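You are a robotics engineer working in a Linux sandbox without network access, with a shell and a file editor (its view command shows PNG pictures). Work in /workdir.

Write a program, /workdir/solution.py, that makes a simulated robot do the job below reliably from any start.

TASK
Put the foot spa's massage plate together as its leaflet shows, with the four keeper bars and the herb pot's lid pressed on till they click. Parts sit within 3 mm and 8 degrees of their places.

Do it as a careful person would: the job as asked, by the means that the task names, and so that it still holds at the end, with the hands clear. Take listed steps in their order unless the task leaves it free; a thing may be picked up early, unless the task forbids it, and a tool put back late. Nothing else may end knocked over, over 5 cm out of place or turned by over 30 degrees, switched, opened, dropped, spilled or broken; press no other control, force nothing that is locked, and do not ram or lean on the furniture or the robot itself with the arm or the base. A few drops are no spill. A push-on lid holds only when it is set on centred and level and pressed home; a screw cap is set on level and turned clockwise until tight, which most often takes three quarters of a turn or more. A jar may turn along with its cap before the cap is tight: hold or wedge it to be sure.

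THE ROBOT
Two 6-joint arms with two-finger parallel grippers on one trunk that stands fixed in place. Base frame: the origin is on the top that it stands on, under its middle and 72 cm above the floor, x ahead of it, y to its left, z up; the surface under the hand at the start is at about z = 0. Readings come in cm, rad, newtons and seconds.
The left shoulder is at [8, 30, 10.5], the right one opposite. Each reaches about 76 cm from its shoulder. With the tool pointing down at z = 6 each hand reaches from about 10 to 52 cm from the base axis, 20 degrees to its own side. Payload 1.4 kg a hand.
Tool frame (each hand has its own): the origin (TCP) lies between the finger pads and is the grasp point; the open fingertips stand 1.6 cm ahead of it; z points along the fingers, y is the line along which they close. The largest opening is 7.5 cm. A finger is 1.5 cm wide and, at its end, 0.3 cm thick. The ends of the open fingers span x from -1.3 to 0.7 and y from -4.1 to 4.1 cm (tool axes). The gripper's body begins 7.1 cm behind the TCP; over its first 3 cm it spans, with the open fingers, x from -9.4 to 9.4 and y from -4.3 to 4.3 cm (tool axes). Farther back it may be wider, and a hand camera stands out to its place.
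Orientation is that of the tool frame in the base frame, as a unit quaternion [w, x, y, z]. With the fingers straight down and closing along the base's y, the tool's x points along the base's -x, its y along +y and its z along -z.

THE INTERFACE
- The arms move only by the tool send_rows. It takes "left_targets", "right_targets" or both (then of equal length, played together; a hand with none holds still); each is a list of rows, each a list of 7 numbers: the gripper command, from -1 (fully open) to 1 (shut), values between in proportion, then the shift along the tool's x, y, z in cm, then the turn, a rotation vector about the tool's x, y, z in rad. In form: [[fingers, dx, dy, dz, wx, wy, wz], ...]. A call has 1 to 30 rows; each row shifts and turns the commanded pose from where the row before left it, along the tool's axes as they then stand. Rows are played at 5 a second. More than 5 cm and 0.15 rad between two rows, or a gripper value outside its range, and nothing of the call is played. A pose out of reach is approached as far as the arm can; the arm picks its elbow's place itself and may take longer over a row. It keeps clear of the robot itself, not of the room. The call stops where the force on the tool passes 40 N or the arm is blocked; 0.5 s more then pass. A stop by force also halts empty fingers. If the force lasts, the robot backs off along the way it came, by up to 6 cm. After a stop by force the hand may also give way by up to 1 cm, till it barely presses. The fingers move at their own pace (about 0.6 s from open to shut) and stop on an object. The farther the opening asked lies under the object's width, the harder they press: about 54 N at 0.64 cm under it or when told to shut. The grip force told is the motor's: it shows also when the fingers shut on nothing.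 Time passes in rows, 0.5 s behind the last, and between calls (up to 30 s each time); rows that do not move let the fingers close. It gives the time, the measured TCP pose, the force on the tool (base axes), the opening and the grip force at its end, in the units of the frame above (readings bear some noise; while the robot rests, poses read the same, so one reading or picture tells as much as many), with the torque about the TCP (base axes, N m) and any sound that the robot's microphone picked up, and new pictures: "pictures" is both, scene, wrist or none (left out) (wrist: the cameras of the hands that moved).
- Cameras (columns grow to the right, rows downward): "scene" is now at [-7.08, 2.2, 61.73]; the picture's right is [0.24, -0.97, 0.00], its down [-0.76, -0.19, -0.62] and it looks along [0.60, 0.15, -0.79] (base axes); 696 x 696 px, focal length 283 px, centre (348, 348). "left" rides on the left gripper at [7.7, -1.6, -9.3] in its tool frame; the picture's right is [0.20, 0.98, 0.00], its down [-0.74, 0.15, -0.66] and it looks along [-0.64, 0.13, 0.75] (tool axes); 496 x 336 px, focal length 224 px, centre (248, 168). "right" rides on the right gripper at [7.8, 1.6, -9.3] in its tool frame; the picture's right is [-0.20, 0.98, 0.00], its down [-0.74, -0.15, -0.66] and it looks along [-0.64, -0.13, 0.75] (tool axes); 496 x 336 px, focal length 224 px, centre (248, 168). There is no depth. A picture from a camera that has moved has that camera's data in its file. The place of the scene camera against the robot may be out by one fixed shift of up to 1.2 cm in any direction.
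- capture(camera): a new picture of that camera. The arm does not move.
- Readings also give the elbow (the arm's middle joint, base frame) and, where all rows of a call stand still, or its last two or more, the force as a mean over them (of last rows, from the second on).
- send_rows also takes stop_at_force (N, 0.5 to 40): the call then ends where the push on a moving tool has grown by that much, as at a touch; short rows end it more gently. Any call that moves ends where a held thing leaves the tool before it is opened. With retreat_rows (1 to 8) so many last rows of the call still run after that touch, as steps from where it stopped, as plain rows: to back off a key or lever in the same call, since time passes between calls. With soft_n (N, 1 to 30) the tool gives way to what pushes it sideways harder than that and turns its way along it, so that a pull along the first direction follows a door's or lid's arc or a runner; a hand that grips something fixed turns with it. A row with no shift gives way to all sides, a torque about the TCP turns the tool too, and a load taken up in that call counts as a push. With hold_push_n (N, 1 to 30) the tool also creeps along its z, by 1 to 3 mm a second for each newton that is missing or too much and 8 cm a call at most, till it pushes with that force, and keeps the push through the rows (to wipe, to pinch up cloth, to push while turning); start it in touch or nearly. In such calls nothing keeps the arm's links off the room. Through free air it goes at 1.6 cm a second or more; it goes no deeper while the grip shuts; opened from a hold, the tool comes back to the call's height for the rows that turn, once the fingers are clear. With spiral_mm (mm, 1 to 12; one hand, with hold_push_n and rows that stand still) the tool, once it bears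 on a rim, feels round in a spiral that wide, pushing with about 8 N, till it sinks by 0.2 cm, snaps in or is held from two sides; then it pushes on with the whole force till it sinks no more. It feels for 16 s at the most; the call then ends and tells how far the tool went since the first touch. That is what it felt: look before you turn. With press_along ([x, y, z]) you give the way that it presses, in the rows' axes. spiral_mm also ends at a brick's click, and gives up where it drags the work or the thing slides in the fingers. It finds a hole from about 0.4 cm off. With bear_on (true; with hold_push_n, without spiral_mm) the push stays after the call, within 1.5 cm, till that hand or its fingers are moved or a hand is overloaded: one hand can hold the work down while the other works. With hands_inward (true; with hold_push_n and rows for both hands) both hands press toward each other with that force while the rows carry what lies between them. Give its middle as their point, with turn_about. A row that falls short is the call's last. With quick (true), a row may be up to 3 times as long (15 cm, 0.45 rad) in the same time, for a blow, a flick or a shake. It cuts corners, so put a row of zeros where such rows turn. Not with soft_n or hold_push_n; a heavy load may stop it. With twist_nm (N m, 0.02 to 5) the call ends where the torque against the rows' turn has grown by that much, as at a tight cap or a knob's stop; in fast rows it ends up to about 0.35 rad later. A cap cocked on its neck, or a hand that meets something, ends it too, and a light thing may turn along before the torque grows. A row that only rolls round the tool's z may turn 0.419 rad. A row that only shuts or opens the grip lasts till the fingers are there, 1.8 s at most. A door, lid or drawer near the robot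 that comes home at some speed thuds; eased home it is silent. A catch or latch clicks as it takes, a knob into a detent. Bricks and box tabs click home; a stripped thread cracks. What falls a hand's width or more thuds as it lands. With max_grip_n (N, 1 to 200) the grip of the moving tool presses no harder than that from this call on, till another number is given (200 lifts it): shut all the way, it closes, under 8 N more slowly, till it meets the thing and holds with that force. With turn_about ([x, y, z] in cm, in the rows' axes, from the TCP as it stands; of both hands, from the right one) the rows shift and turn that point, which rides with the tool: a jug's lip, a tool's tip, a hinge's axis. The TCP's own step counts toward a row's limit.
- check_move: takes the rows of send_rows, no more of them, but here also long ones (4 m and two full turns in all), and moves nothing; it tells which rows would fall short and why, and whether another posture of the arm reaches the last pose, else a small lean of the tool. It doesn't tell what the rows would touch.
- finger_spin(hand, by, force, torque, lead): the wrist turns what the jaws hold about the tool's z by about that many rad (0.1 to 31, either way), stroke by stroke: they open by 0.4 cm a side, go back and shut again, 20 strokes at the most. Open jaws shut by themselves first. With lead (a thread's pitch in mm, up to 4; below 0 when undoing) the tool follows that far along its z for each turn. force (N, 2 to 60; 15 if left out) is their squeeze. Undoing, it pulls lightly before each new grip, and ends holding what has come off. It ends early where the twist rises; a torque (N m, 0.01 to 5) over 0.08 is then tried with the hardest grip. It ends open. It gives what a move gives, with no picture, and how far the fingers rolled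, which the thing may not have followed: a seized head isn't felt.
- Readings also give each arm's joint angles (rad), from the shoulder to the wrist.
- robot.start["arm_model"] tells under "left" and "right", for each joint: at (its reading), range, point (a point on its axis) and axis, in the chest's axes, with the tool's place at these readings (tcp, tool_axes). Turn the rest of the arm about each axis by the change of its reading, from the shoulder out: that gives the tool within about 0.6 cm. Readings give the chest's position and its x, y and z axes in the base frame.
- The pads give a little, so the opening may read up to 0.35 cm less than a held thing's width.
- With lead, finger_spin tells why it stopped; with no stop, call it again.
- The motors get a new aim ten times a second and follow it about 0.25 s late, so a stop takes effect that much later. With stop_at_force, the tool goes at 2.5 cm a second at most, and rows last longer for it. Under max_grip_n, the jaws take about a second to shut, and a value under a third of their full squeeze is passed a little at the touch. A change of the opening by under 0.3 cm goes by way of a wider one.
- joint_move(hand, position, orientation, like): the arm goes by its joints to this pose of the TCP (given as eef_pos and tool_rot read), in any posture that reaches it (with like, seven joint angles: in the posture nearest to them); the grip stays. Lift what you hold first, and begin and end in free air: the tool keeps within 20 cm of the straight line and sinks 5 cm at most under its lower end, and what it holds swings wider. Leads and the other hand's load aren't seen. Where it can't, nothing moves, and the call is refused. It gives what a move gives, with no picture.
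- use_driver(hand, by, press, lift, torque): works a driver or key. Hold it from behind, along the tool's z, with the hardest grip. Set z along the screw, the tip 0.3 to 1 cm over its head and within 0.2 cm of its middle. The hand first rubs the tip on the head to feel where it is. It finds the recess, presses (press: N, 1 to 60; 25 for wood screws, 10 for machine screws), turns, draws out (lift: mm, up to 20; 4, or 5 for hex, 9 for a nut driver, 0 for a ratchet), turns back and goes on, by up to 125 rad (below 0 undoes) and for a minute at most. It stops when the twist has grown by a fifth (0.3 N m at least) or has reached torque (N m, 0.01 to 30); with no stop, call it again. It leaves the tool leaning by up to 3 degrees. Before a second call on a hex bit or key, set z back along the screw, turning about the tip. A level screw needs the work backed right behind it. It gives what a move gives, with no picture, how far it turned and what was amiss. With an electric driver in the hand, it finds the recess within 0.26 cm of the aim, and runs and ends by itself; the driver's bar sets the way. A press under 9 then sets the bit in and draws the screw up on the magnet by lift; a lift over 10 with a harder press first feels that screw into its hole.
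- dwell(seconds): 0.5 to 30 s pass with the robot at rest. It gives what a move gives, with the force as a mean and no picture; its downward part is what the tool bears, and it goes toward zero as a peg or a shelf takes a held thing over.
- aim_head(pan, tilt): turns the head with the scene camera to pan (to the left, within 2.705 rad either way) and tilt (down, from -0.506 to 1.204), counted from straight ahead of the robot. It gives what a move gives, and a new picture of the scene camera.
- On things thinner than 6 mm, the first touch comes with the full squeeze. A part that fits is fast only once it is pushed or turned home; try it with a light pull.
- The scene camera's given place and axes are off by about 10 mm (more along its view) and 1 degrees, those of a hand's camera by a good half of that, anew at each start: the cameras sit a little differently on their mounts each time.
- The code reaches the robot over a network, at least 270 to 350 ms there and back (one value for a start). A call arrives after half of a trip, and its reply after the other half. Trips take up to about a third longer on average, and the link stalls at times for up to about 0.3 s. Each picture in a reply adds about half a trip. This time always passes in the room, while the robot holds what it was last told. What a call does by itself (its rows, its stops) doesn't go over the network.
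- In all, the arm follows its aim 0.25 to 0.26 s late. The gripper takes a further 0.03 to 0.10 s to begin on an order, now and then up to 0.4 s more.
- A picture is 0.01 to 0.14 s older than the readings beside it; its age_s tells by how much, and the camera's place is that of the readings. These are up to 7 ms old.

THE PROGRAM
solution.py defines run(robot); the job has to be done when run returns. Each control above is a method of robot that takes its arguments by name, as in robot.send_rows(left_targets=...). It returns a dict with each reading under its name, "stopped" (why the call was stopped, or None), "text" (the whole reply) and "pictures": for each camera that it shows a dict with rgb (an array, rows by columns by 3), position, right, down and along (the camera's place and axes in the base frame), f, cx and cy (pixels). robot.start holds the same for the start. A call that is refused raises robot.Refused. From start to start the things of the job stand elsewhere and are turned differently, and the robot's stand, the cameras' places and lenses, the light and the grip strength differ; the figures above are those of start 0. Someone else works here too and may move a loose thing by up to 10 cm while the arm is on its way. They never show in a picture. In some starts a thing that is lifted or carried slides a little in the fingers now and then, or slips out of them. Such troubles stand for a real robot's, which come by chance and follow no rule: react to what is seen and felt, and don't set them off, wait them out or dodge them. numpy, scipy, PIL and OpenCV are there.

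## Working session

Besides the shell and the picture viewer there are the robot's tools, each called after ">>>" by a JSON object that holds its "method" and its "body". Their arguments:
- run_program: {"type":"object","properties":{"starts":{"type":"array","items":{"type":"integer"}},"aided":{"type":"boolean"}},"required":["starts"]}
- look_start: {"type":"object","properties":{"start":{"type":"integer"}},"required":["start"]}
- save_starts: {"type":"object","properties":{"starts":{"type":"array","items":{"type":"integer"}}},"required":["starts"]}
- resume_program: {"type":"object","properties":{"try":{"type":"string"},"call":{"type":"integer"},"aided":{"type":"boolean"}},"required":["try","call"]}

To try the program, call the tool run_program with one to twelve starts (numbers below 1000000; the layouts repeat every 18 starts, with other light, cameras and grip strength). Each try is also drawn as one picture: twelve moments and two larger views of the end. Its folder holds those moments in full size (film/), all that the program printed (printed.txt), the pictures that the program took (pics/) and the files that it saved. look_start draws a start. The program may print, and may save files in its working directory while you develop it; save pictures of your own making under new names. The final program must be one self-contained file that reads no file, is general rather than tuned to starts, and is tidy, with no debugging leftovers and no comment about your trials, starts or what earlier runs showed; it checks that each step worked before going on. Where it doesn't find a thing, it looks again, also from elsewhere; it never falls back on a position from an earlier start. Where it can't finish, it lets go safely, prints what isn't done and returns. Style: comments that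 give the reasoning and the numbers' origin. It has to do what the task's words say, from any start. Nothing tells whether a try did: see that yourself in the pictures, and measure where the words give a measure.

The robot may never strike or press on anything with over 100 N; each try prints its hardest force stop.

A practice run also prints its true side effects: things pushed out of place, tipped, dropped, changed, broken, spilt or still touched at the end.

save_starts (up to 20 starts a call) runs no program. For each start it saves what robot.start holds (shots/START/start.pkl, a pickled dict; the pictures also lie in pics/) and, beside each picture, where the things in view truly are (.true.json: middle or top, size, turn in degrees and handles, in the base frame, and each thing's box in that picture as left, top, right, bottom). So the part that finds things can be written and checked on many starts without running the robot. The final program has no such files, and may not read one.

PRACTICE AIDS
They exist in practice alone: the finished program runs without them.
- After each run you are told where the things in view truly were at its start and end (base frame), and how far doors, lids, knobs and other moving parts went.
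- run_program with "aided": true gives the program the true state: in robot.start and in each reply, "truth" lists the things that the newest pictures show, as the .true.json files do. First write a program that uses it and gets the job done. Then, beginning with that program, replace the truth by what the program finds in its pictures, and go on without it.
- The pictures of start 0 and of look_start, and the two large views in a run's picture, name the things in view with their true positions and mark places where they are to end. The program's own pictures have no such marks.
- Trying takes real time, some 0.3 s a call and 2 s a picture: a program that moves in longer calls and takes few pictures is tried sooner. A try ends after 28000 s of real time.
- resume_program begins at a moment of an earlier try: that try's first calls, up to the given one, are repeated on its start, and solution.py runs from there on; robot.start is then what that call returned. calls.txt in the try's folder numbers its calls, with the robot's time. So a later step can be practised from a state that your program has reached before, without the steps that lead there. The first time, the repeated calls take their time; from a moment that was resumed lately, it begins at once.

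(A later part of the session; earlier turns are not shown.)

View /workdir/runs/003_start0/film.png

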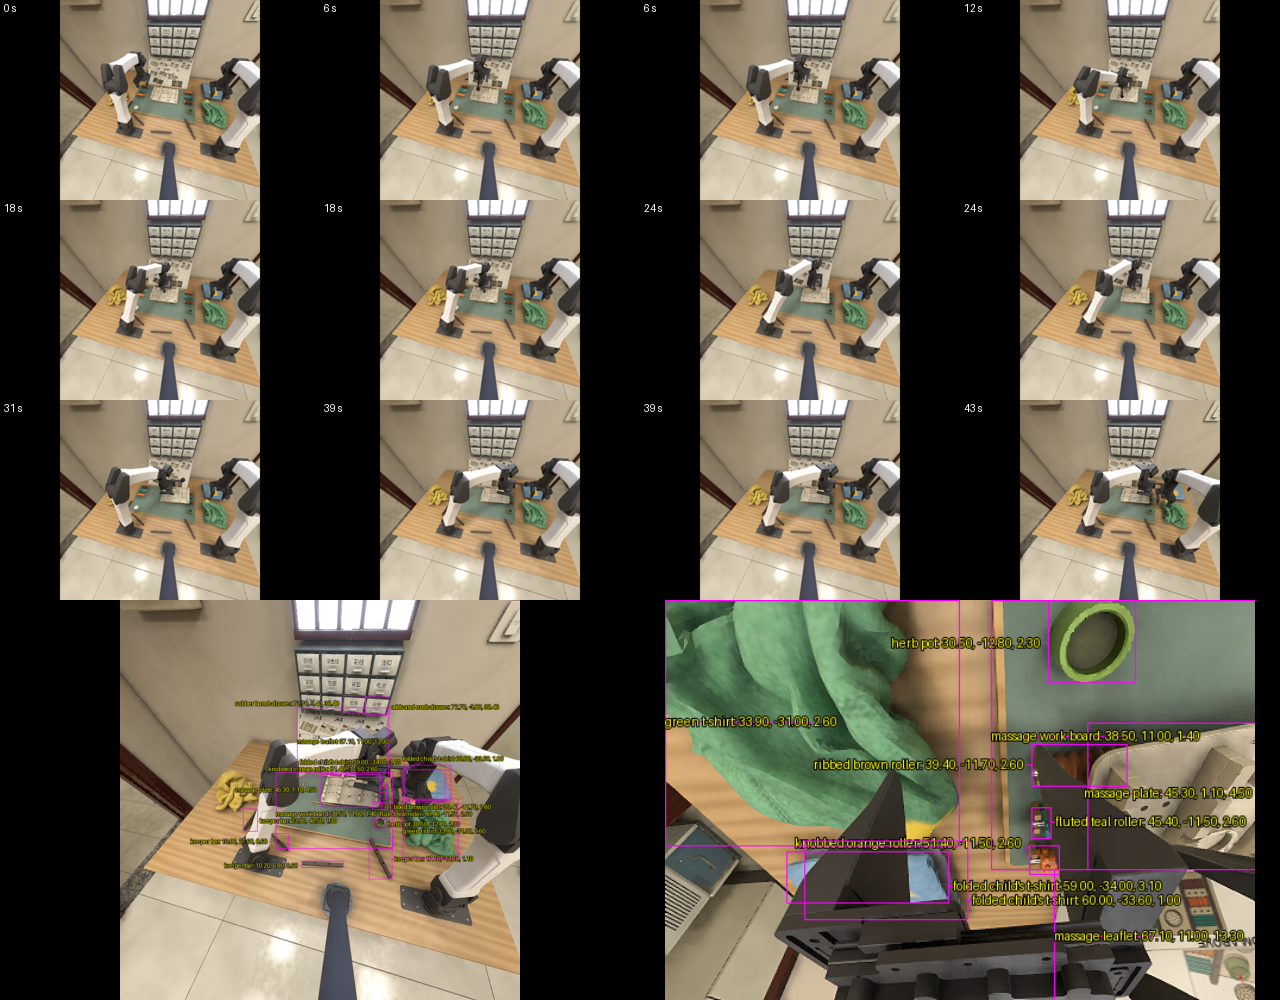

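```bash
cd /workdir; cat > kin.py <<'E'
import numpy as np
from scipy.spatial.transform import Rotation as Rot
def q2R(q): return Rot.from_quat([q[1],q[2],q[3],q[0]]).as_matrix()
DOWN=np.array([[-1,0,0],[0,1,0],[0,0,-1.]])
def rot(v): return Rot.from_rotvec(v).as_matrix()
def rv(R): return Rot.from_matrix(R).as_rotvec()
def Rz(d): return rot([0,0,np.radians(d)])
def Ry(d): return rot([0,np.radians(d),0])
def Rx(d): return rot([np.radians(d),0,0])
def ori(yaw=0,pitch=0): return Rz(yaw)@Ry(-pitch)@DOWN
J=[0,1,3,4,5,6]
class Kin:
    def __init__(s,start,h):
        m=start['arm_model'][h]; c=np.array(start['chest position'])
        s.q0=np.array(m['at'])[J]; s.rng=np.array(m['range'])[J]
        s.P=np.array(m['point'])[J]+c; A=np.array(m['axis'])[J]; s.A=A/np.linalg.norm(A,axis=1)[:,None]
        s.p=np.array(m['tcp'])+c
        U,_,V=np.linalg.svd(np.array(m['tool_axes']).T); s.R=U@V
    def fk(s,q,jac=False):
        R=np.eye(3);t=np.zeros(3);ax=[];pt=[]
        for i in range(6):
            ax.append(R@s.A[i]);pt.append(R@s.P[i]+t)
            Ri=rot(s.A[i]*(q[i]-s.q0[i])); t=R@(s.P[i]-Ri@s.P[i])+t; R=R@Ri
        p=R@s.p+t;R=R@s.R
        if not jac: return p,R
        ax=np.array(ax);pt=np.array(pt)
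        return p,R,np.vstack([np.cross(ax,p-pt).T,ax.T]),pt
    def ik(s,p,R,q=None,margin=0.03):
        q=s.q0.copy() if q is None else np.array(q,float)
        W=np.array([1,1,1,20,20,20.])
        for i in range(60):
            pc,Rc,Jm,_=s.fk(q,True)
            e=np.r_[p-pc,rv(R@Rc.T)]*W
            if np.linalg.norm(e)<0.01: return q,True
            Jw=Jm*W[:,None]
            dq=np.linalg.solve(Jw.T@Jw+0.5*np.eye(6),Jw.T@e)
            dq*=min(1,0.4/np.abs(dq).max())
            q=np.clip(q+dq,s.rng[:,0]+margin,s.rng[:,1]-margin)
        return q,False
E
python3 - <<'E'
import pickle,numpy as np
from kin import *
st=pickle.load(open('shots/0/start.pkl','rb'))
K=Kin(st,'left')
log=pickle.load(open('runs/003_start0/log.pkl','rb'))
for r in log[:8]:
    p,R=K.fk(np.array(r['left_joint angles'])[J]); print((p-r['left_eef_pos']).round(2),np.degrees(rv(R@q2R(r['left_tool_rot']).T)).round(2))
for pitch in (-30,-15,0,10,20,30,45):
    print('pitch',pitch)
    for z in (1,4,8,12,16,20,25):
        ok=[r for r in range(4,76,1) if K.ik(np.array([6+r,30,z]),ori(0,pitch))[1]]
        print('  z',z,(ok[0],ok[-1]) if ok else None,end='')
    print()
print(log[3]['truth'] if isinstance(log[3]['truth'],list) else log[3]['truth'].keys())
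print({k:v for k,v in log[3]['pictures']['left'].items() if k!='rgb'})
E
```

```text
[-0.   -0.06 -0.02] [-0.08  0.16 -0.12]
[ 0.03 -0.03 -0.04] [ 0.05  0.05 -0.02]
[-0.02 -0.   -0.07] [-0.06  0.11 -0.05]
[ 0.03 -0.01 -0.02] [0.06 0.06 0.04]
[ 0.01 -0.04 -0.03] [-0.05  0.08  0.01]
[ 0.02 -0.05 -0.  ] [ 0.07 -0.04 -0.04]
[ 0.04 -0.   -0.06] [0.01 0.07 0.11]
[-0.   -0.03  0.02] [ 0.03 -0.02 -0.07]
pitch -30
  z 1 (4, 29)  z 4 (4, 26)  z 8 (4, 19)  z 12 None  z 16 None  z 20 None  z 25 None
pitch -15
  z 1 (4, 38)  z 4 (4, 36)  z 8 (4, 31)  z 12 (11, 22)  z 16 None  z 20 None  z 25 None
pitch 0
  z 1 (4, 46)  z 4 (4, 45)  z 8 (4, 42)  z 12 (7, 38)  z 16 (15, 30)  z 20 None  z 25 None
pitch 10
  z 1 (4, 51)  z 4 (4, 50)  z 8 (4, 48)  z 12 (6, 45)  z 16 (10, 41)  z 20 (18, 33)  z 25 None
pitch 20
  z 1 (4, 55)  z 4 (4, 54)  z 8 (4, 53)  z 12 (5, 50)  z 16 (8, 48)  z 20 (12, 44)  z 25 (24, 32)
pitch 30
  z 1 (7, 60)  z 4 (5, 59)  z 8 (4, 57)  z 12 (5, 55)  z 16 (7, 53)  z 20 (9, 50)  z 25 (14, 45)
pitch 45
  z 1 (14, 66)  z 4 (12, 65)  z 8 (10, 64)  z 12 (6, 62)  z 16 (5, 60)  z 20 (6, 58)  z 25 (8, 54)
[{'name': 'ribbed brown roller', 'centre': [51.4, 33.5, 2.6], 'size': [7.8, 3.0, 3.0], 'yaw': -90.0, 'tilt': 11, 'foot_top_z': [0.8, 4.4]}, {'name': 'ribbed brown roller', 'centre': [39.4, -11.5, 2.6], 'size': [7.8, 3.0, 3.0], 'yaw': -90.0, 'tilt': 11, 'foot_top_z': [0.8, 4.4]}, {'name': 'knobbed orange roller', 'centre': [51.4, -11.5, 2.6], 'size': [7.8, 3.0, 3.0], 'yaw': -90.0, 'tilt': 11, 'foot_top_z': [0.8, 4.4]}, {'name': 'knobbed orange roller', 'centre': [39.4, 33.5, 2.6], 'size': [7.8, 3.0, 3.0], 'yaw': -90.0, 'tilt': 11, 'foot_top_z': [0.8, 4.4]}, {'name': 'fluted teal roller', 'centre': [45.4, 33.5, 2.6], 'size': [7.8, 3.0, 3.0], 'yaw': -90.0, 'tilt': 11, 'foot_top_z':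 [0.8, 4.4]}, {'name': 'fluted teal roller', 'centre': [45.4, -11.5, 2.6], 'size': [7.8, 3.0, 3.0], 'yaw': -90.0, 'tilt': 11, 'foot_top_z': [0.8, 4.4]}, {'name': 'pumice disc', 'centre': [66.7, 36.8, 1.7], 'size': [4.2, 4.0, 3.4], 'yaw': 164.0, 'tilt': 0, 'foot_top_z': [0.0, 3.4]}, {'name': 'herb pot', 'centre': [30.5, -12.8, 2.3], 'size': [3.8, 3.8, 2.8], 'yaw': -177.0, 'tilt': 0, 'foot_top_z': [0.9, 3.7]}, {'name': 'keeper bar', 'centre': [10.2, 6.8, 0.6], 'size': [1.2, 15.0, 1.1], 'yaw': -171.0, 'tilt': 0, 'foot_top_z': [0.0, 1.1]}, {'name': 'keeper bar', 'centre': [23.9, 40.4, 1.3], 'size': [1.2, 15.0, 1.1], 'yaw': 78.0, 'tilt': 24, 'foot_top_z': [0.0, 2.6]}, {'name': 'keeper bar', 'centre': [17.1, -13.1, 1.1], 'size': [1.2, 15.0, 1.1], 'yaw': -60.0, 'tilt': 5, 'foot_top_z': [0.0, 2.2]}, {'name': 'keeper bar', 'centre': [16.0, 27.6, 0.6], 'size': [1.2, 15.0, 1.1], 'yaw': -29.0, 'tilt': 0, 'foot_top_z': [0.0, 1.1]}, {'name': 'herb pot lid', 'centre': [25.3, 32.3, 1.7], 'size': [4.0, 4.0, 1.6], 'yaw': 133.0, 'tilt': 0, 'foot_top_z': [0.9, 2.5]}, {'name': 'green t-shirt', 'centre': [33.9, -31.0, 2.6], 'corners': [[23.4, -39.6, 0.2], [38.7, -40.9, 0.5], [43.9, -25.0, 4.4], [24.0, -23.7, 1.2]], 'top_z': 7.5}, {'name': 'massage plate', 'centre': [45.3, 11.0, 2.8], 'size': [26.0, 17.0, 3.7], 'yaw': -90.0, 'tilt': 0, 'foot_top_z': [0.9, 4.6]}, {'name': 'massage leaflet', 'centre': [67.0, 11.0, 13.3], 'size': [42.0, 19.3, 26.5], 'yaw': -90.0, 'tilt': 0, 'foot_top_z': [0.0, 26.5]}]
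{'position': array([38.44,  5.29, 16.8 ]), 'right': array([ 0.0487,  0.9905, -0.129 ]), 'down': array([0.2391, 0.1139, 0.9643]), 'along': array([ 0.9698, -0.0778, -0.2313]), 'f': 223.8, 'cx': 248.0, 'cy': 168.0, 'age_s': 0.073}
```

```bash
cd /workdir; python3 -c "
from PIL import Image
M=Image.new('RGB',(1488,1008))
for i,n in enumerate(['003','005']):
    M.paste(Image.open(f'runs/003_start0/pics/{n}_left.png').rotate(180).resize((744,504),Image.LANCZOS),(i*744,0))
for i,n in enumerate(['002','006']):
    M.paste(Image.open(f'runs/003_start0/pics/{n}_left.png').rotate(180).resize((744,504),Image.LANCZOS),(i*744,504))
M.save('v/a.png')"
```

```text
(no output)
```

View /workdir/v/a.png

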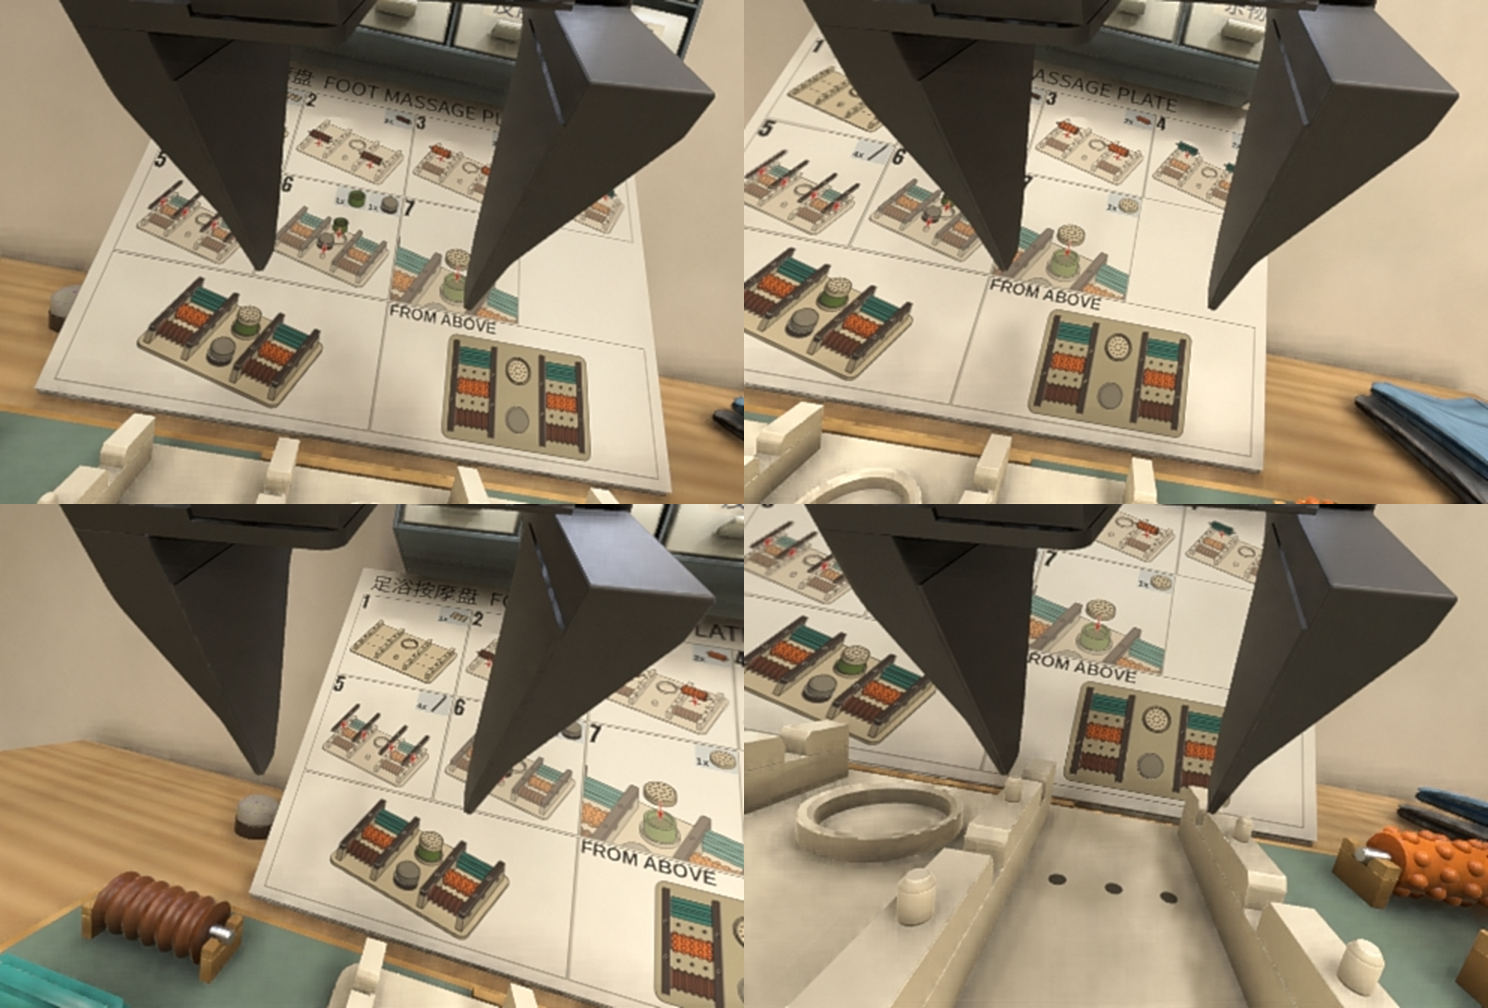

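```bash
cd /workdir; cat > ex.py <<'E'
import numpy as np, pickle
from kin import *
class Arm:
    def __init__(s,robot,h,log):
        s.robot=robot;s.h=h;s.K=Kin(robot.start,h);s.log=log
        s.read(robot.start); s.cp,s.cR=s.p.copy(),s.R.copy(); s.g=-1
    def read(s,r):
        s.r=r;s.p=np.array(r[s.h+'_eef_pos']);s.q=np.array(r[s.h+'_joint angles'])[J];s.R=q2R(r[s.h+'_tool_rot'])
        s.f=np.array(r[s.h+'_force']);s.w=r[s.h+'_gripper_width']
    def rad(s,p,yaw,pitch):
        b=np.degrees(np.arctan2(p[1]-s.K.P[0][1],p[0]-s.K.P[0][0]))
        return Rz(b)@Ry(-pitch)@Rz(yaw-b)@DOWN
    def go(s,p,R=None,g=None,pic='wrist',step=3.0,still=1,tag='',n=None,**kw):
        if g is not None: s.g=g
        if R is None: R=s.cR
        p=np.array(p,float);p0,R0=s.cp,s.cR
        v=rv(R0.T@R)
        n=n or int(max(1,np.ceil(np.linalg.norm(p-p0)/step),np.ceil(np.linalg.norm(v)/0.13)))
        rows=[];Rc=R0;q=s.q
        for i in range(n):
            rows.append([s.g,*(Rc.T@(p-p0)/n),*(v/n)]);Rc=Rc@rot(v/n)
            q,ok=s.K.ik(p0+(p-p0)*(i+1)/n,Rc,q,0.005)
            if not ok: print('UNREACHABLE',tag,p,i,n,q.round(2)); return None
        rows+=[[s.g,0,0,0,0,0,0]]*still
        r=s.robot.send_rows(**{s.h+'_targets':[[float(x) for x in r] for r in rows]},pictures=pic,**kw)
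        s.read(r);s.cp,s.cR=p,R
        short=[k for k in r if 'reach' in k or 'short' in k]
        print(len(s.log),tag,'cmd',p.round(2),'err',(s.p-p).round(2),'rot',np.degrees(rv(s.R@R.T)).round(2),r['stopped'],s.f,'w',s.w,r['t'],[r[k] for k in short],r.get('sound',''))
        r['cmd']=(p,R);r['hand']=s.h;r['tag']=tag
        if r['stopped'] or short: s.cp,s.cR=s.p.copy(),s.R.copy()
        s.log.append(r)
        return r
    def to(s,p,yaw,pitch,**kw): return s.go(p,s.rad(p,yaw,pitch),**kw)
E
cat > solution.py <<'E'
import sys; sys.path.insert(0,'/workdir')
from ex import *
def run(robot):
    log=[]
    L=Arm(robot,'left',log);Rr=Arm(robot,'right',log)
    L.to([42,25,15],0,20,pic='none')
    L.go([55,20,21],ori(-5,40),tag='leaf')
    L.go([56,10,21],ori(-5,40),tag='leaf')
    L.go([56,2,21],ori(-5,40),tag='leaf')
    L.go([56,2,14],ori(-5,30),tag='leaf')
    L.go([56,10,14],ori(-5,30),tag='leaf')
    L.go([56,20,14],ori(-5,30),tag='leaf')
    for p,y,t in [([45,19,9],0,5),([45,11,9],0,10),([45,3,9],-10,20),([40,3,8],-10,10),([38,11,8],0,0),([38,19,8],0,0),
        ([45,20,9],-90,5),([50,19,8],-90,15),([40,19,8],-90,5),([40,11,8],-90,5),([45,11,8],-90,10),([50,11,8],-90,20),([50,3,8],-90,25),([45,3,8],-90,20),([40,3,8],-90,10),
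        ([45,10,15],-90,25),([45,15,13],-50,15),([45,33,8],-90,0),([40,33,7],-90,0),([40,33,8],0,0),([48,33,8],0,10),([26,32,6],0,0),([25,32,5],-90,0),([24,40,6],0,0),([17,28,6],0,0),([40,30,13],0,0)]:
        L.to(p,y,t,tag='plate')
    for p,y,t in [([45,0,12],90,25),([45,3,8],90,30),([45,-11,8],90,15),([40,-11,7],90,5),([51,-11,7],90,20),([30,-13,7],0,0),([31,-13,6],90,0),([20,-13,6],30,0),([17,-13,4],30,0),([17,-13,4],120,0),([40,-30,13],0,0)]:
        Rr.to(p,y,t,tag='R')
    pickle.dump(log,open('log.pkl','wb'))
E
```

```text
(no output)
```

>>> {"method": "run_program", "body": {"starts": [0], "aided": true}}

```text
start 0: the program ran to its end; ended at 100 s after 42 calls; force stops 0; side effects: none; picture: runs/004_start0/film.png
truly, at the start (base frame, cm): ribbed brown roller middle [51.4, 33.5, 2.6], turned -90.0 degrees; ribbed brown roller middle [39.4, -11.5, 2.6], turned -90.0 degrees; knobbed orange roller middle [51.4, -11.5, 2.6], turned -90.0 degrees; knobbed orange roller middle [39.4, 33.5, 2.6], turned -90.0 degrees; fluted teal roller middle [45.4, 33.5, 2.6], turned -90.0 degrees; fluted teal roller middle [45.4, -11.5, 2.6], turned -90.0 degrees; pumice disc middle [66.7, 36.8, 1.7], turned 164.0 degrees; herb pot middle [30.5, -12.8, 2.3], turned -177.0 degrees; keeper bar middle [10.2, 6.8, 0.6], turned -171.0 degrees; keeper bar middle [23.9, 40.4, 1.3], turned 78.0 degrees; keeper bar middle [17.1, -13.1, 1.1], turned -60.0 degrees; keeper bar middle [16.0, 27.6, 0.6], turned -29.0 degrees; herb pot lid middle [25.3, 32.3, 1.7], turned 133.0 degrees; green t-shirt middle [33.9, -31.0, 2.6]; folded child's t-shirt middle [59.0, -34.0, 3.1], turned -89.0 degrees; massage plate middle [45.3, 11.0, 2.8], turned -90.0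 degrees
truly, at the end (base frame, cm): ribbed brown roller middle [51.4, 33.5, 2.6], turned -90.0 degrees; ribbed brown roller middle [39.4, -11.5, 2.6], turned -90.0 degrees; knobbed orange roller middle [51.4, -11.5, 2.6], turned -90.0 degrees; knobbed orange roller middle [39.4, 33.5, 2.6], turned -90.0 degrees; fluted teal roller middle [45.4, 33.5, 2.6], turned -90.0 degrees; fluted teal roller middle [45.4, -11.5, 2.6], turned -90.0 degrees; pumice disc middle [66.7, 36.8, 1.7], turned 164.0 degrees; herb pot middle [30.5, -12.8, 2.3], turned -177.0 degrees; keeper bar middle [10.2, 6.8, 0.6], turned -171.0 degrees; keeper bar middle [23.9, 40.4, 1.3], turned 78.0 degrees; keeper bar middle [17.1, -13.1, 1.1], turned -60.0 degrees; keeper bar middle [16.0, 27.6, 0.6], turned -29.0 degrees; herb pot lid middle [25.3, 32.3, 1.7], turned 133.0 degrees; green t-shirt middle [33.9, -31.0, 2.6]; folded child's t-shirt middle [59.0, -34.0, 3.1], turned -89.0 degrees; massage work board middle [38.5, 11.0, 1.4], turned -90.0 degrees
truly, parts that move: flat batteries drawer slides from 0 (shut) to 90 (open) mm: 0 at the start, 0 to 0 on the way, 0 at the end; rubber bands drawer slides from 0 (shut) to 90 (open) mm: 0 at the start, 0 to 0 on the way, 0 at the end; spare pegs drawer slides from 0 (shut) to 90 (open) mm: 0 at the start, 0 to 0 on the way, 0 at the end
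late cmd [45. 10. 15.] err [-0.33  0.01 -0.35] rot [-0.06  1.16  0.62] None [ 3.  -1.8  1.2] w 7.46 40.8 [] 
21 plate cmd [45. 15. 13.] err [0.31 0.09 0.17] rot [ 0.29 -0.62 -0.48] None [-3.4  1.4 -1.4] w 7.46 43.2 [] 
22 plate cmd [45. 33.  8.] err [ 0.15 -0.15  0.21] rot [-0.32 -0.65  0.97] None [-0.1 -1.2 -0.1] w 7.46 45.8 [] 
23 plate cmd [40. 33.  7.] err [-0.16 -0.11 -0.01] rot [-0.24  0.89  0.49] None [ 2.8 -0.3  0.3] w 7.46 47.4 [] 
24 plate cmd [40. 33.  8.] err [ 0.15 -0.02  0.15] rot [ 0.   -0.46 -1.15] None [-2.   0.6 -0.1] w 7.46 51.3 [] 
25 plate cmd [48. 33.  8.] err [-0.22 -0.06  0.07] rot [-0.08  0.34 -0.7 ] None [-4.9  0.1 -1.2] w 7.46 53.1 [] 
26 plate cmd [26. 32.  6.] err [ 0.14 -0.22  0.04] rot [-0.11 -0.11  0.46] None [ 3.  -0.2  0.8] w 7.46 55.9 [] 
27 plate cmd [25. 32.  5.] err [ 0.17 -0.2   0.06] rot [-0.32 -0.16  0.97] None [1.  0.6 0.4] w 7.46 59.7 [] 
28 plate cmd [24. 40.  6.] err [-0.1  -0.1   0.15] rot [ 0.23  0.34 -0.92] None [-1.  -0.8 -1.5] w 7.46 63.5 [] 
29 plate cmd [17. 28.  6.] err [3.89 6.02 0.29] rot [ 0.57 -1.03 -2.29] None [8.5 4.2 9.1] w 7.46 65.2 ["row 3 (row 3: the arm would meet the robot's body; short by 1.3 cm and 0.0 rad)"] 
30 plate cmd [40. 30. 13.] err [-0.18  0.87 -0.52] rot [-0.11  0.8   1.72] None [-5.   1.1 -1.2] w 7.46 68.0 [] 
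31 R cmd [45.  0. 12.] err [-0.3  -0.23 -0.2 ] rot [-0.48  0.57 -0.84] None [2.9 2.  0.4] w 7.5 71.8 [] 
32 R cmd [45.  3.  8.] err [-0.07 -0.11  0.02] rot [-0.9   0.26  0.53] None [1.1 1.4 1.7] w 7.5 73.5 [] 
33 R cmd [ 45. -11.   8.] err [ 0.21  0.06 -0.19] rot [ 0.2  -0.45 -0.9 ] None [4.  2.3 0.4] w 7.5 75.8 [] 
34 R cmd [ 40. -11.   7.] err [0.45 0.11 0.09] rot [ 0.06 -0.59  0.4 ] None [-2.5 -2.2  0.1] w 7.5 77.4 [] 
35 R cmd [ 51. -11.   7.] err [-0.51  0.04 -0.09] rot [ 0.05  0.8  -0.6 ] None [-4.3 -2.3 -1.4] w 7.5 79.4 [] 
36 R cmd [ 30. -13.   7.] err [ 0.15 -0.02 -0.18] rot [-0.57 -0.34  0.69] None [ 3.2  2.  -0.3] w 7.5 83.2 [] 
37 R cmd [ 31. -13.   6.] err [-0.08 -0.13 -0.12] rot [-0.65  0.32 -0.97] None [3.2 1.7 0.2] w 7.5 87.1 [] 
38 R cmd [ 20. -13.   6.] err [-0.05 -0.21 -0.07] rot [-0.39  0.13  0.38] None [1.4 2.5 0.3] w 7.5 90.0 [] 
39 R cmd [ 17. -13.   4.] err [-0.15 -0.2   0.07] rot [-0.84  0.49  0.38] None [2.7 2.  0.3] w 7.5 91.7 [] 
40 R cmd [ 17. -13.   4.] err [-0.03  0.14 -0.07] rot [-0.26  0.02 -1.18] None [0.3 1.5 0.8] w 7.5 95.5 [] 
41 R cmd [ 40. -30.  13.] err [ 0.08 -0.17 -0.03] rot [-0.46 -0.46  0.34] None [-4.4  0.2 -1.2] w 7.5 100.2 []
```

```bash
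cd /workdir; head -22 runs/004_start0/printed.txt; cat > vw.py <<'E'
import pickle,sys,numpy as np,cv2
def load(run): return pickle.load(open(f'/workdir/runs/{run}/log.pkl','rb'))
def pic(r):
    ps=r['pictures']; return ps[r['hand']] if r.get('hand') in ps else list(ps.values())[0]
def mont(ims,cols,name,labels=None):
    h=max(i.shape[0] for i in ims);w=max(i.shape[1] for i in ims)
    rows=(len(ims)+cols-1)//cols;M=np.zeros((rows*h,cols*w,3),np.uint8)
    for k,i in enumerate(ims):
        i=np.ascontiguousarray(i).copy()
        if labels: cv2.putText(i,str(labels[k]),(4,16),0,0.55,(255,255,0),2)
        M[k//cols*h:k//cols*h+i.shape[0],k%cols*w:k%cols*w+i.shape[1]]=i
    cv2.imwrite('/workdir/v/'+name+'.png',M[:,:,::-1])
def up(i,s): return cv2.resize(i,None,fx=s,fy=s,interpolation=cv2.INTER_CUBIC)
if __name__=='__main__':
    log=load(sys.argv[1]);s=float(sys.argv[2]);cols=int(sys.argv[3]);idx=[int(a) for a in sys.argv[5:]]
    mont([up(pic(log[i])['rgb'][::-1,::-1],s) for i in idx],cols,sys.argv[4],idx)
E
python3 vw.py 004_start0 1.5 2 a 2 3 5 6; python3 vw.py 004_start0 1.5 2 b 7 8 9 11 13 14
```

```text
0  cmd [42. 25. 15.] err [-0.19  0.03  0.03] rot [ 0.09  0.8  -0.59] None [ 2.6 -0.4  0.9] w 7.46 1.6 [] 
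1 leaf cmd [55. 20. 21.] err [-0.28 -0.14 -0.17] rot [-0.31  0.82  0.24] None [-4.   0.7 -2.9] w 7.46 3.8 [] 
2 leaf cmd [56. 10. 21.] err [ 0.13 -0.22 -0.45] rot [ 0.06  0.3  -0.84] None [ 3.8 -0.7  0.5] w 7.46 5.8 [] 
UNREACHABLE leaf [56.  2. 21.] 0 3 [0.48 0.83 0.42 1.22 1.82 0.3 ]
UNREACHABLE leaf [56.  2. 14.] 0 4 [0.46 0.98 0.16 1.37 1.79 0.3 ]
3 leaf cmd [56. 10. 14.] err [-0.08  0.12  0.2 ] rot [ 0.42 -0.07 -0.58] None [ 1.7 -1.   0.7] w 7.46 7.8 [] 
4 leaf cmd [56. 20. 14.] err [0.2  0.02 0.32] rot [-0.11 -0.88  0.83] None [-5.   0.8 -2.4] w 7.46 9.8 [] 
5 plate cmd [45. 19.  9.] err [ 0.22  0.26 -0.04] rot [ 0.23 -0.35 -0.44] None [ 1.5  0.1 -1.1] w 7.46 12.1 [] 
6 plate cmd [45. 11.  9.] err [-0.07  0.38  0.06] rot [ 0.53  0.25 -0.54] None [-3.2  1.5 -1.5] w 7.46 13.9 [] 
7 plate cmd [45.  3.  9.] err [-0.03  0.22  0.11] rot [0.36 0.2  0.14] None [ 0.1 -0.4  0.2] w 7.46 15.7 [] 
8 plate cmd [40.  3.  8.] err [ 0.29 -0.03  0.23] rot [-0.36 -0.61 -0.48] None [0.6 0.3 0.9] w 7.46 17.3 [] 
9 plate cmd [38. 11.  8.] err [ 0.24 -0.1  -0.11] rot [-0.23 -0.34 -0.34] None [ 2.9 -1.7  0.3] w 7.46 19.1 [] 
10 plate cmd [38. 19.  8.] err [-0.22  0.03 -0.11] rot [0.34 0.46 0.92] None [ 3.5 -1.2  1. ] w 7.46 20.9 [] 
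11 plate cmd [45. 20.  9.] err [-0.18  0.12 -0.08] rot [0.56 0.48 0.91] None [ 3.3 -2.3  1.2] w 7.46 24.8 [] 
12 plate cmd [50. 19.  8.] err [-0.32 -0.02  0.09] rot [-0.47  0.59  0.33] None [1.2 0.3 1.4] w 7.46 26.5 [] 
13 plate cmd [40. 19.  8.] err [ 0.14  0.   -0.05] rot [ 0.18 -0.52 -0.39] None [ 3.  -0.7  1.1] w 7.46 28.6 [] 
14 plate cmd [40. 11.  8.] err [ 0.25 -0.05  0.25] rot [-0.21 -0.76 -0.64] None [-4.1  2.  -0.7] w 7.46 30.4 [] 
15 plate cmd [45. 11.  8.] err [-0.23  0.26  0.12] rot [0.04 0.49 0.55] None [-3.9  2.4 -1. ] w 7.46 32.0 [] 
16 plate cmd [50. 11.  8.] err [-0.51  0.14 -0.04] rot [-0.21  1.22  0.46] None [-3.5  1.5 -0.8] w 7.46 33.6 [] 
17 plate cmd [50.  3.  8.] err [-0.09  0.11 -0.03] rot [ 0.25  0.39 -0.83] None [-3.4  2.7 -0.8] w 7.46 35.5 [] 
18 plate cmd [45.  3.  8.] err [ 0.32 -0.07 -0.13] rot [-0.09 -0.4  -0.63] None [ 4.3 -3.1 -0.1] w 7.46 37.1 [] 
19 plate cmd [40.  3.  8.] err [0.35 0.05 0.18] rot [-0.16 -1.04 -0.44] None [-2.7  2.5 -1.3] w 7.46 38.8 [] 
```

View /workdir/v/a.png

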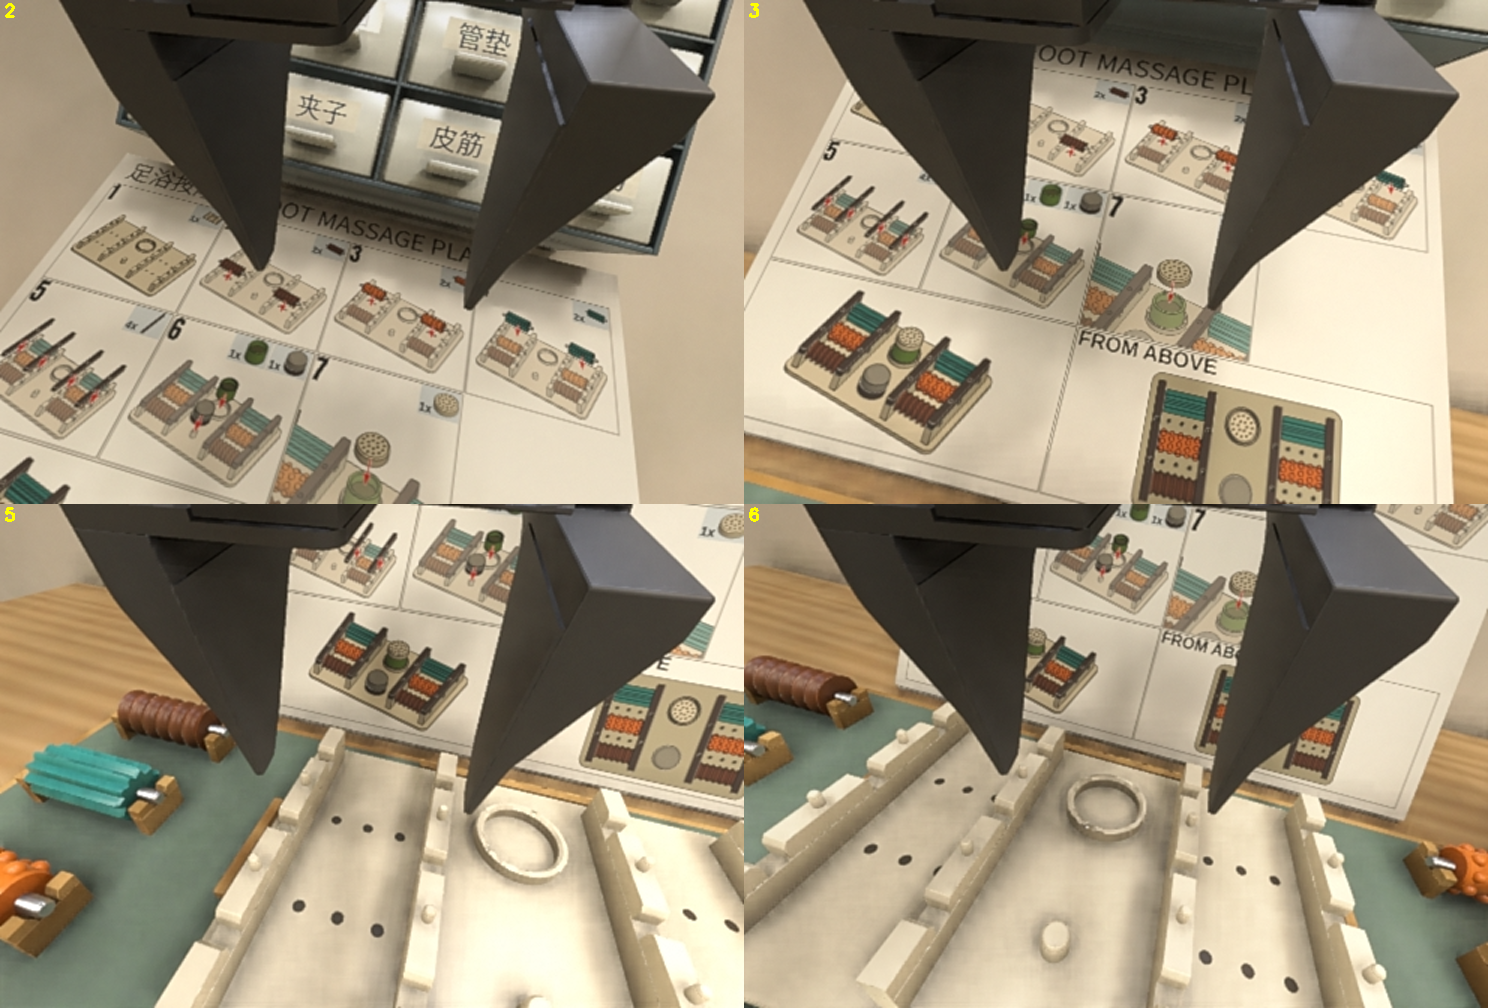

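View /workdir/v/b.png

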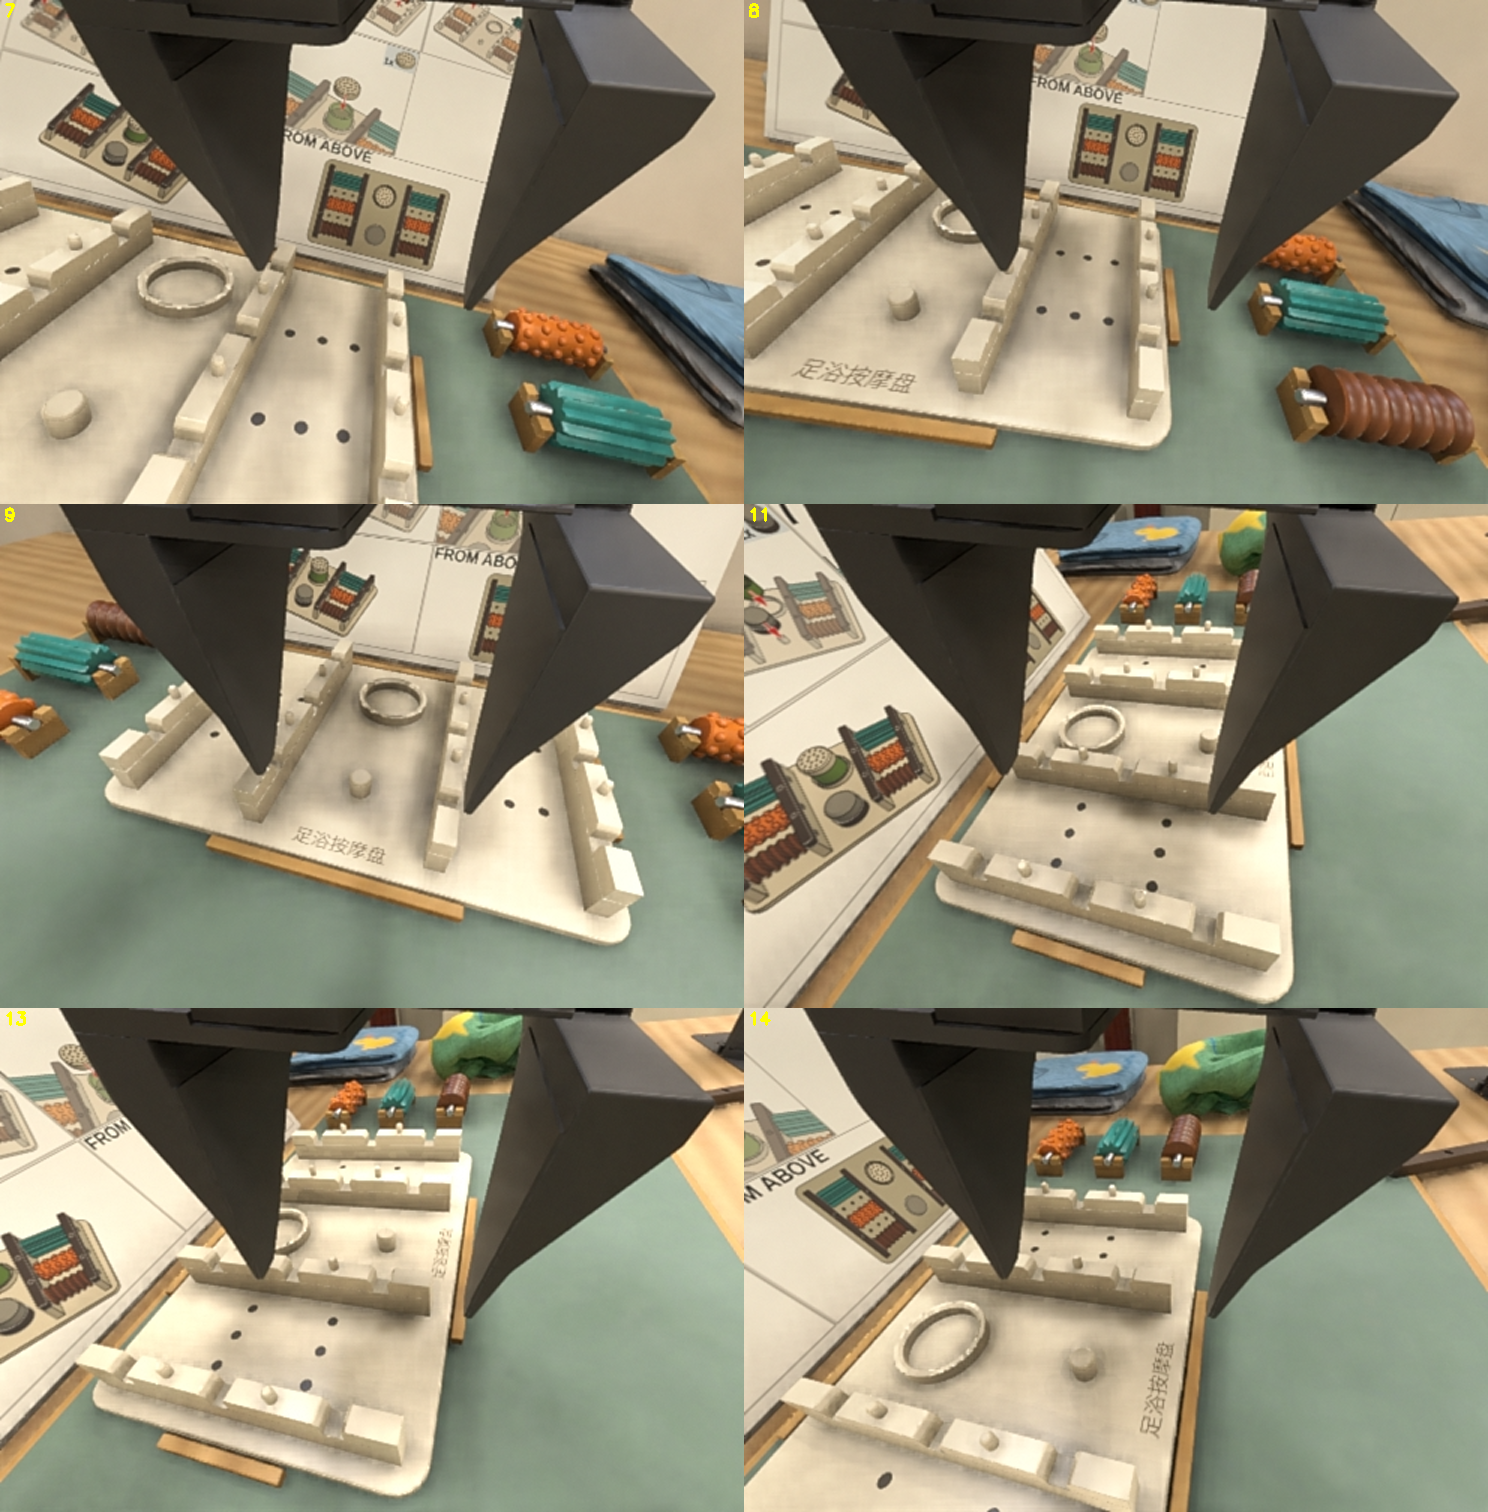

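```bash
cd /workdir; python3 vw.py 004_start0 1.5 2 a 22 23 24 26 27 28; python3 vw.py 004_start0 1.5 2 b 33 34 36 37 39 40
```

```text
(no output)
```

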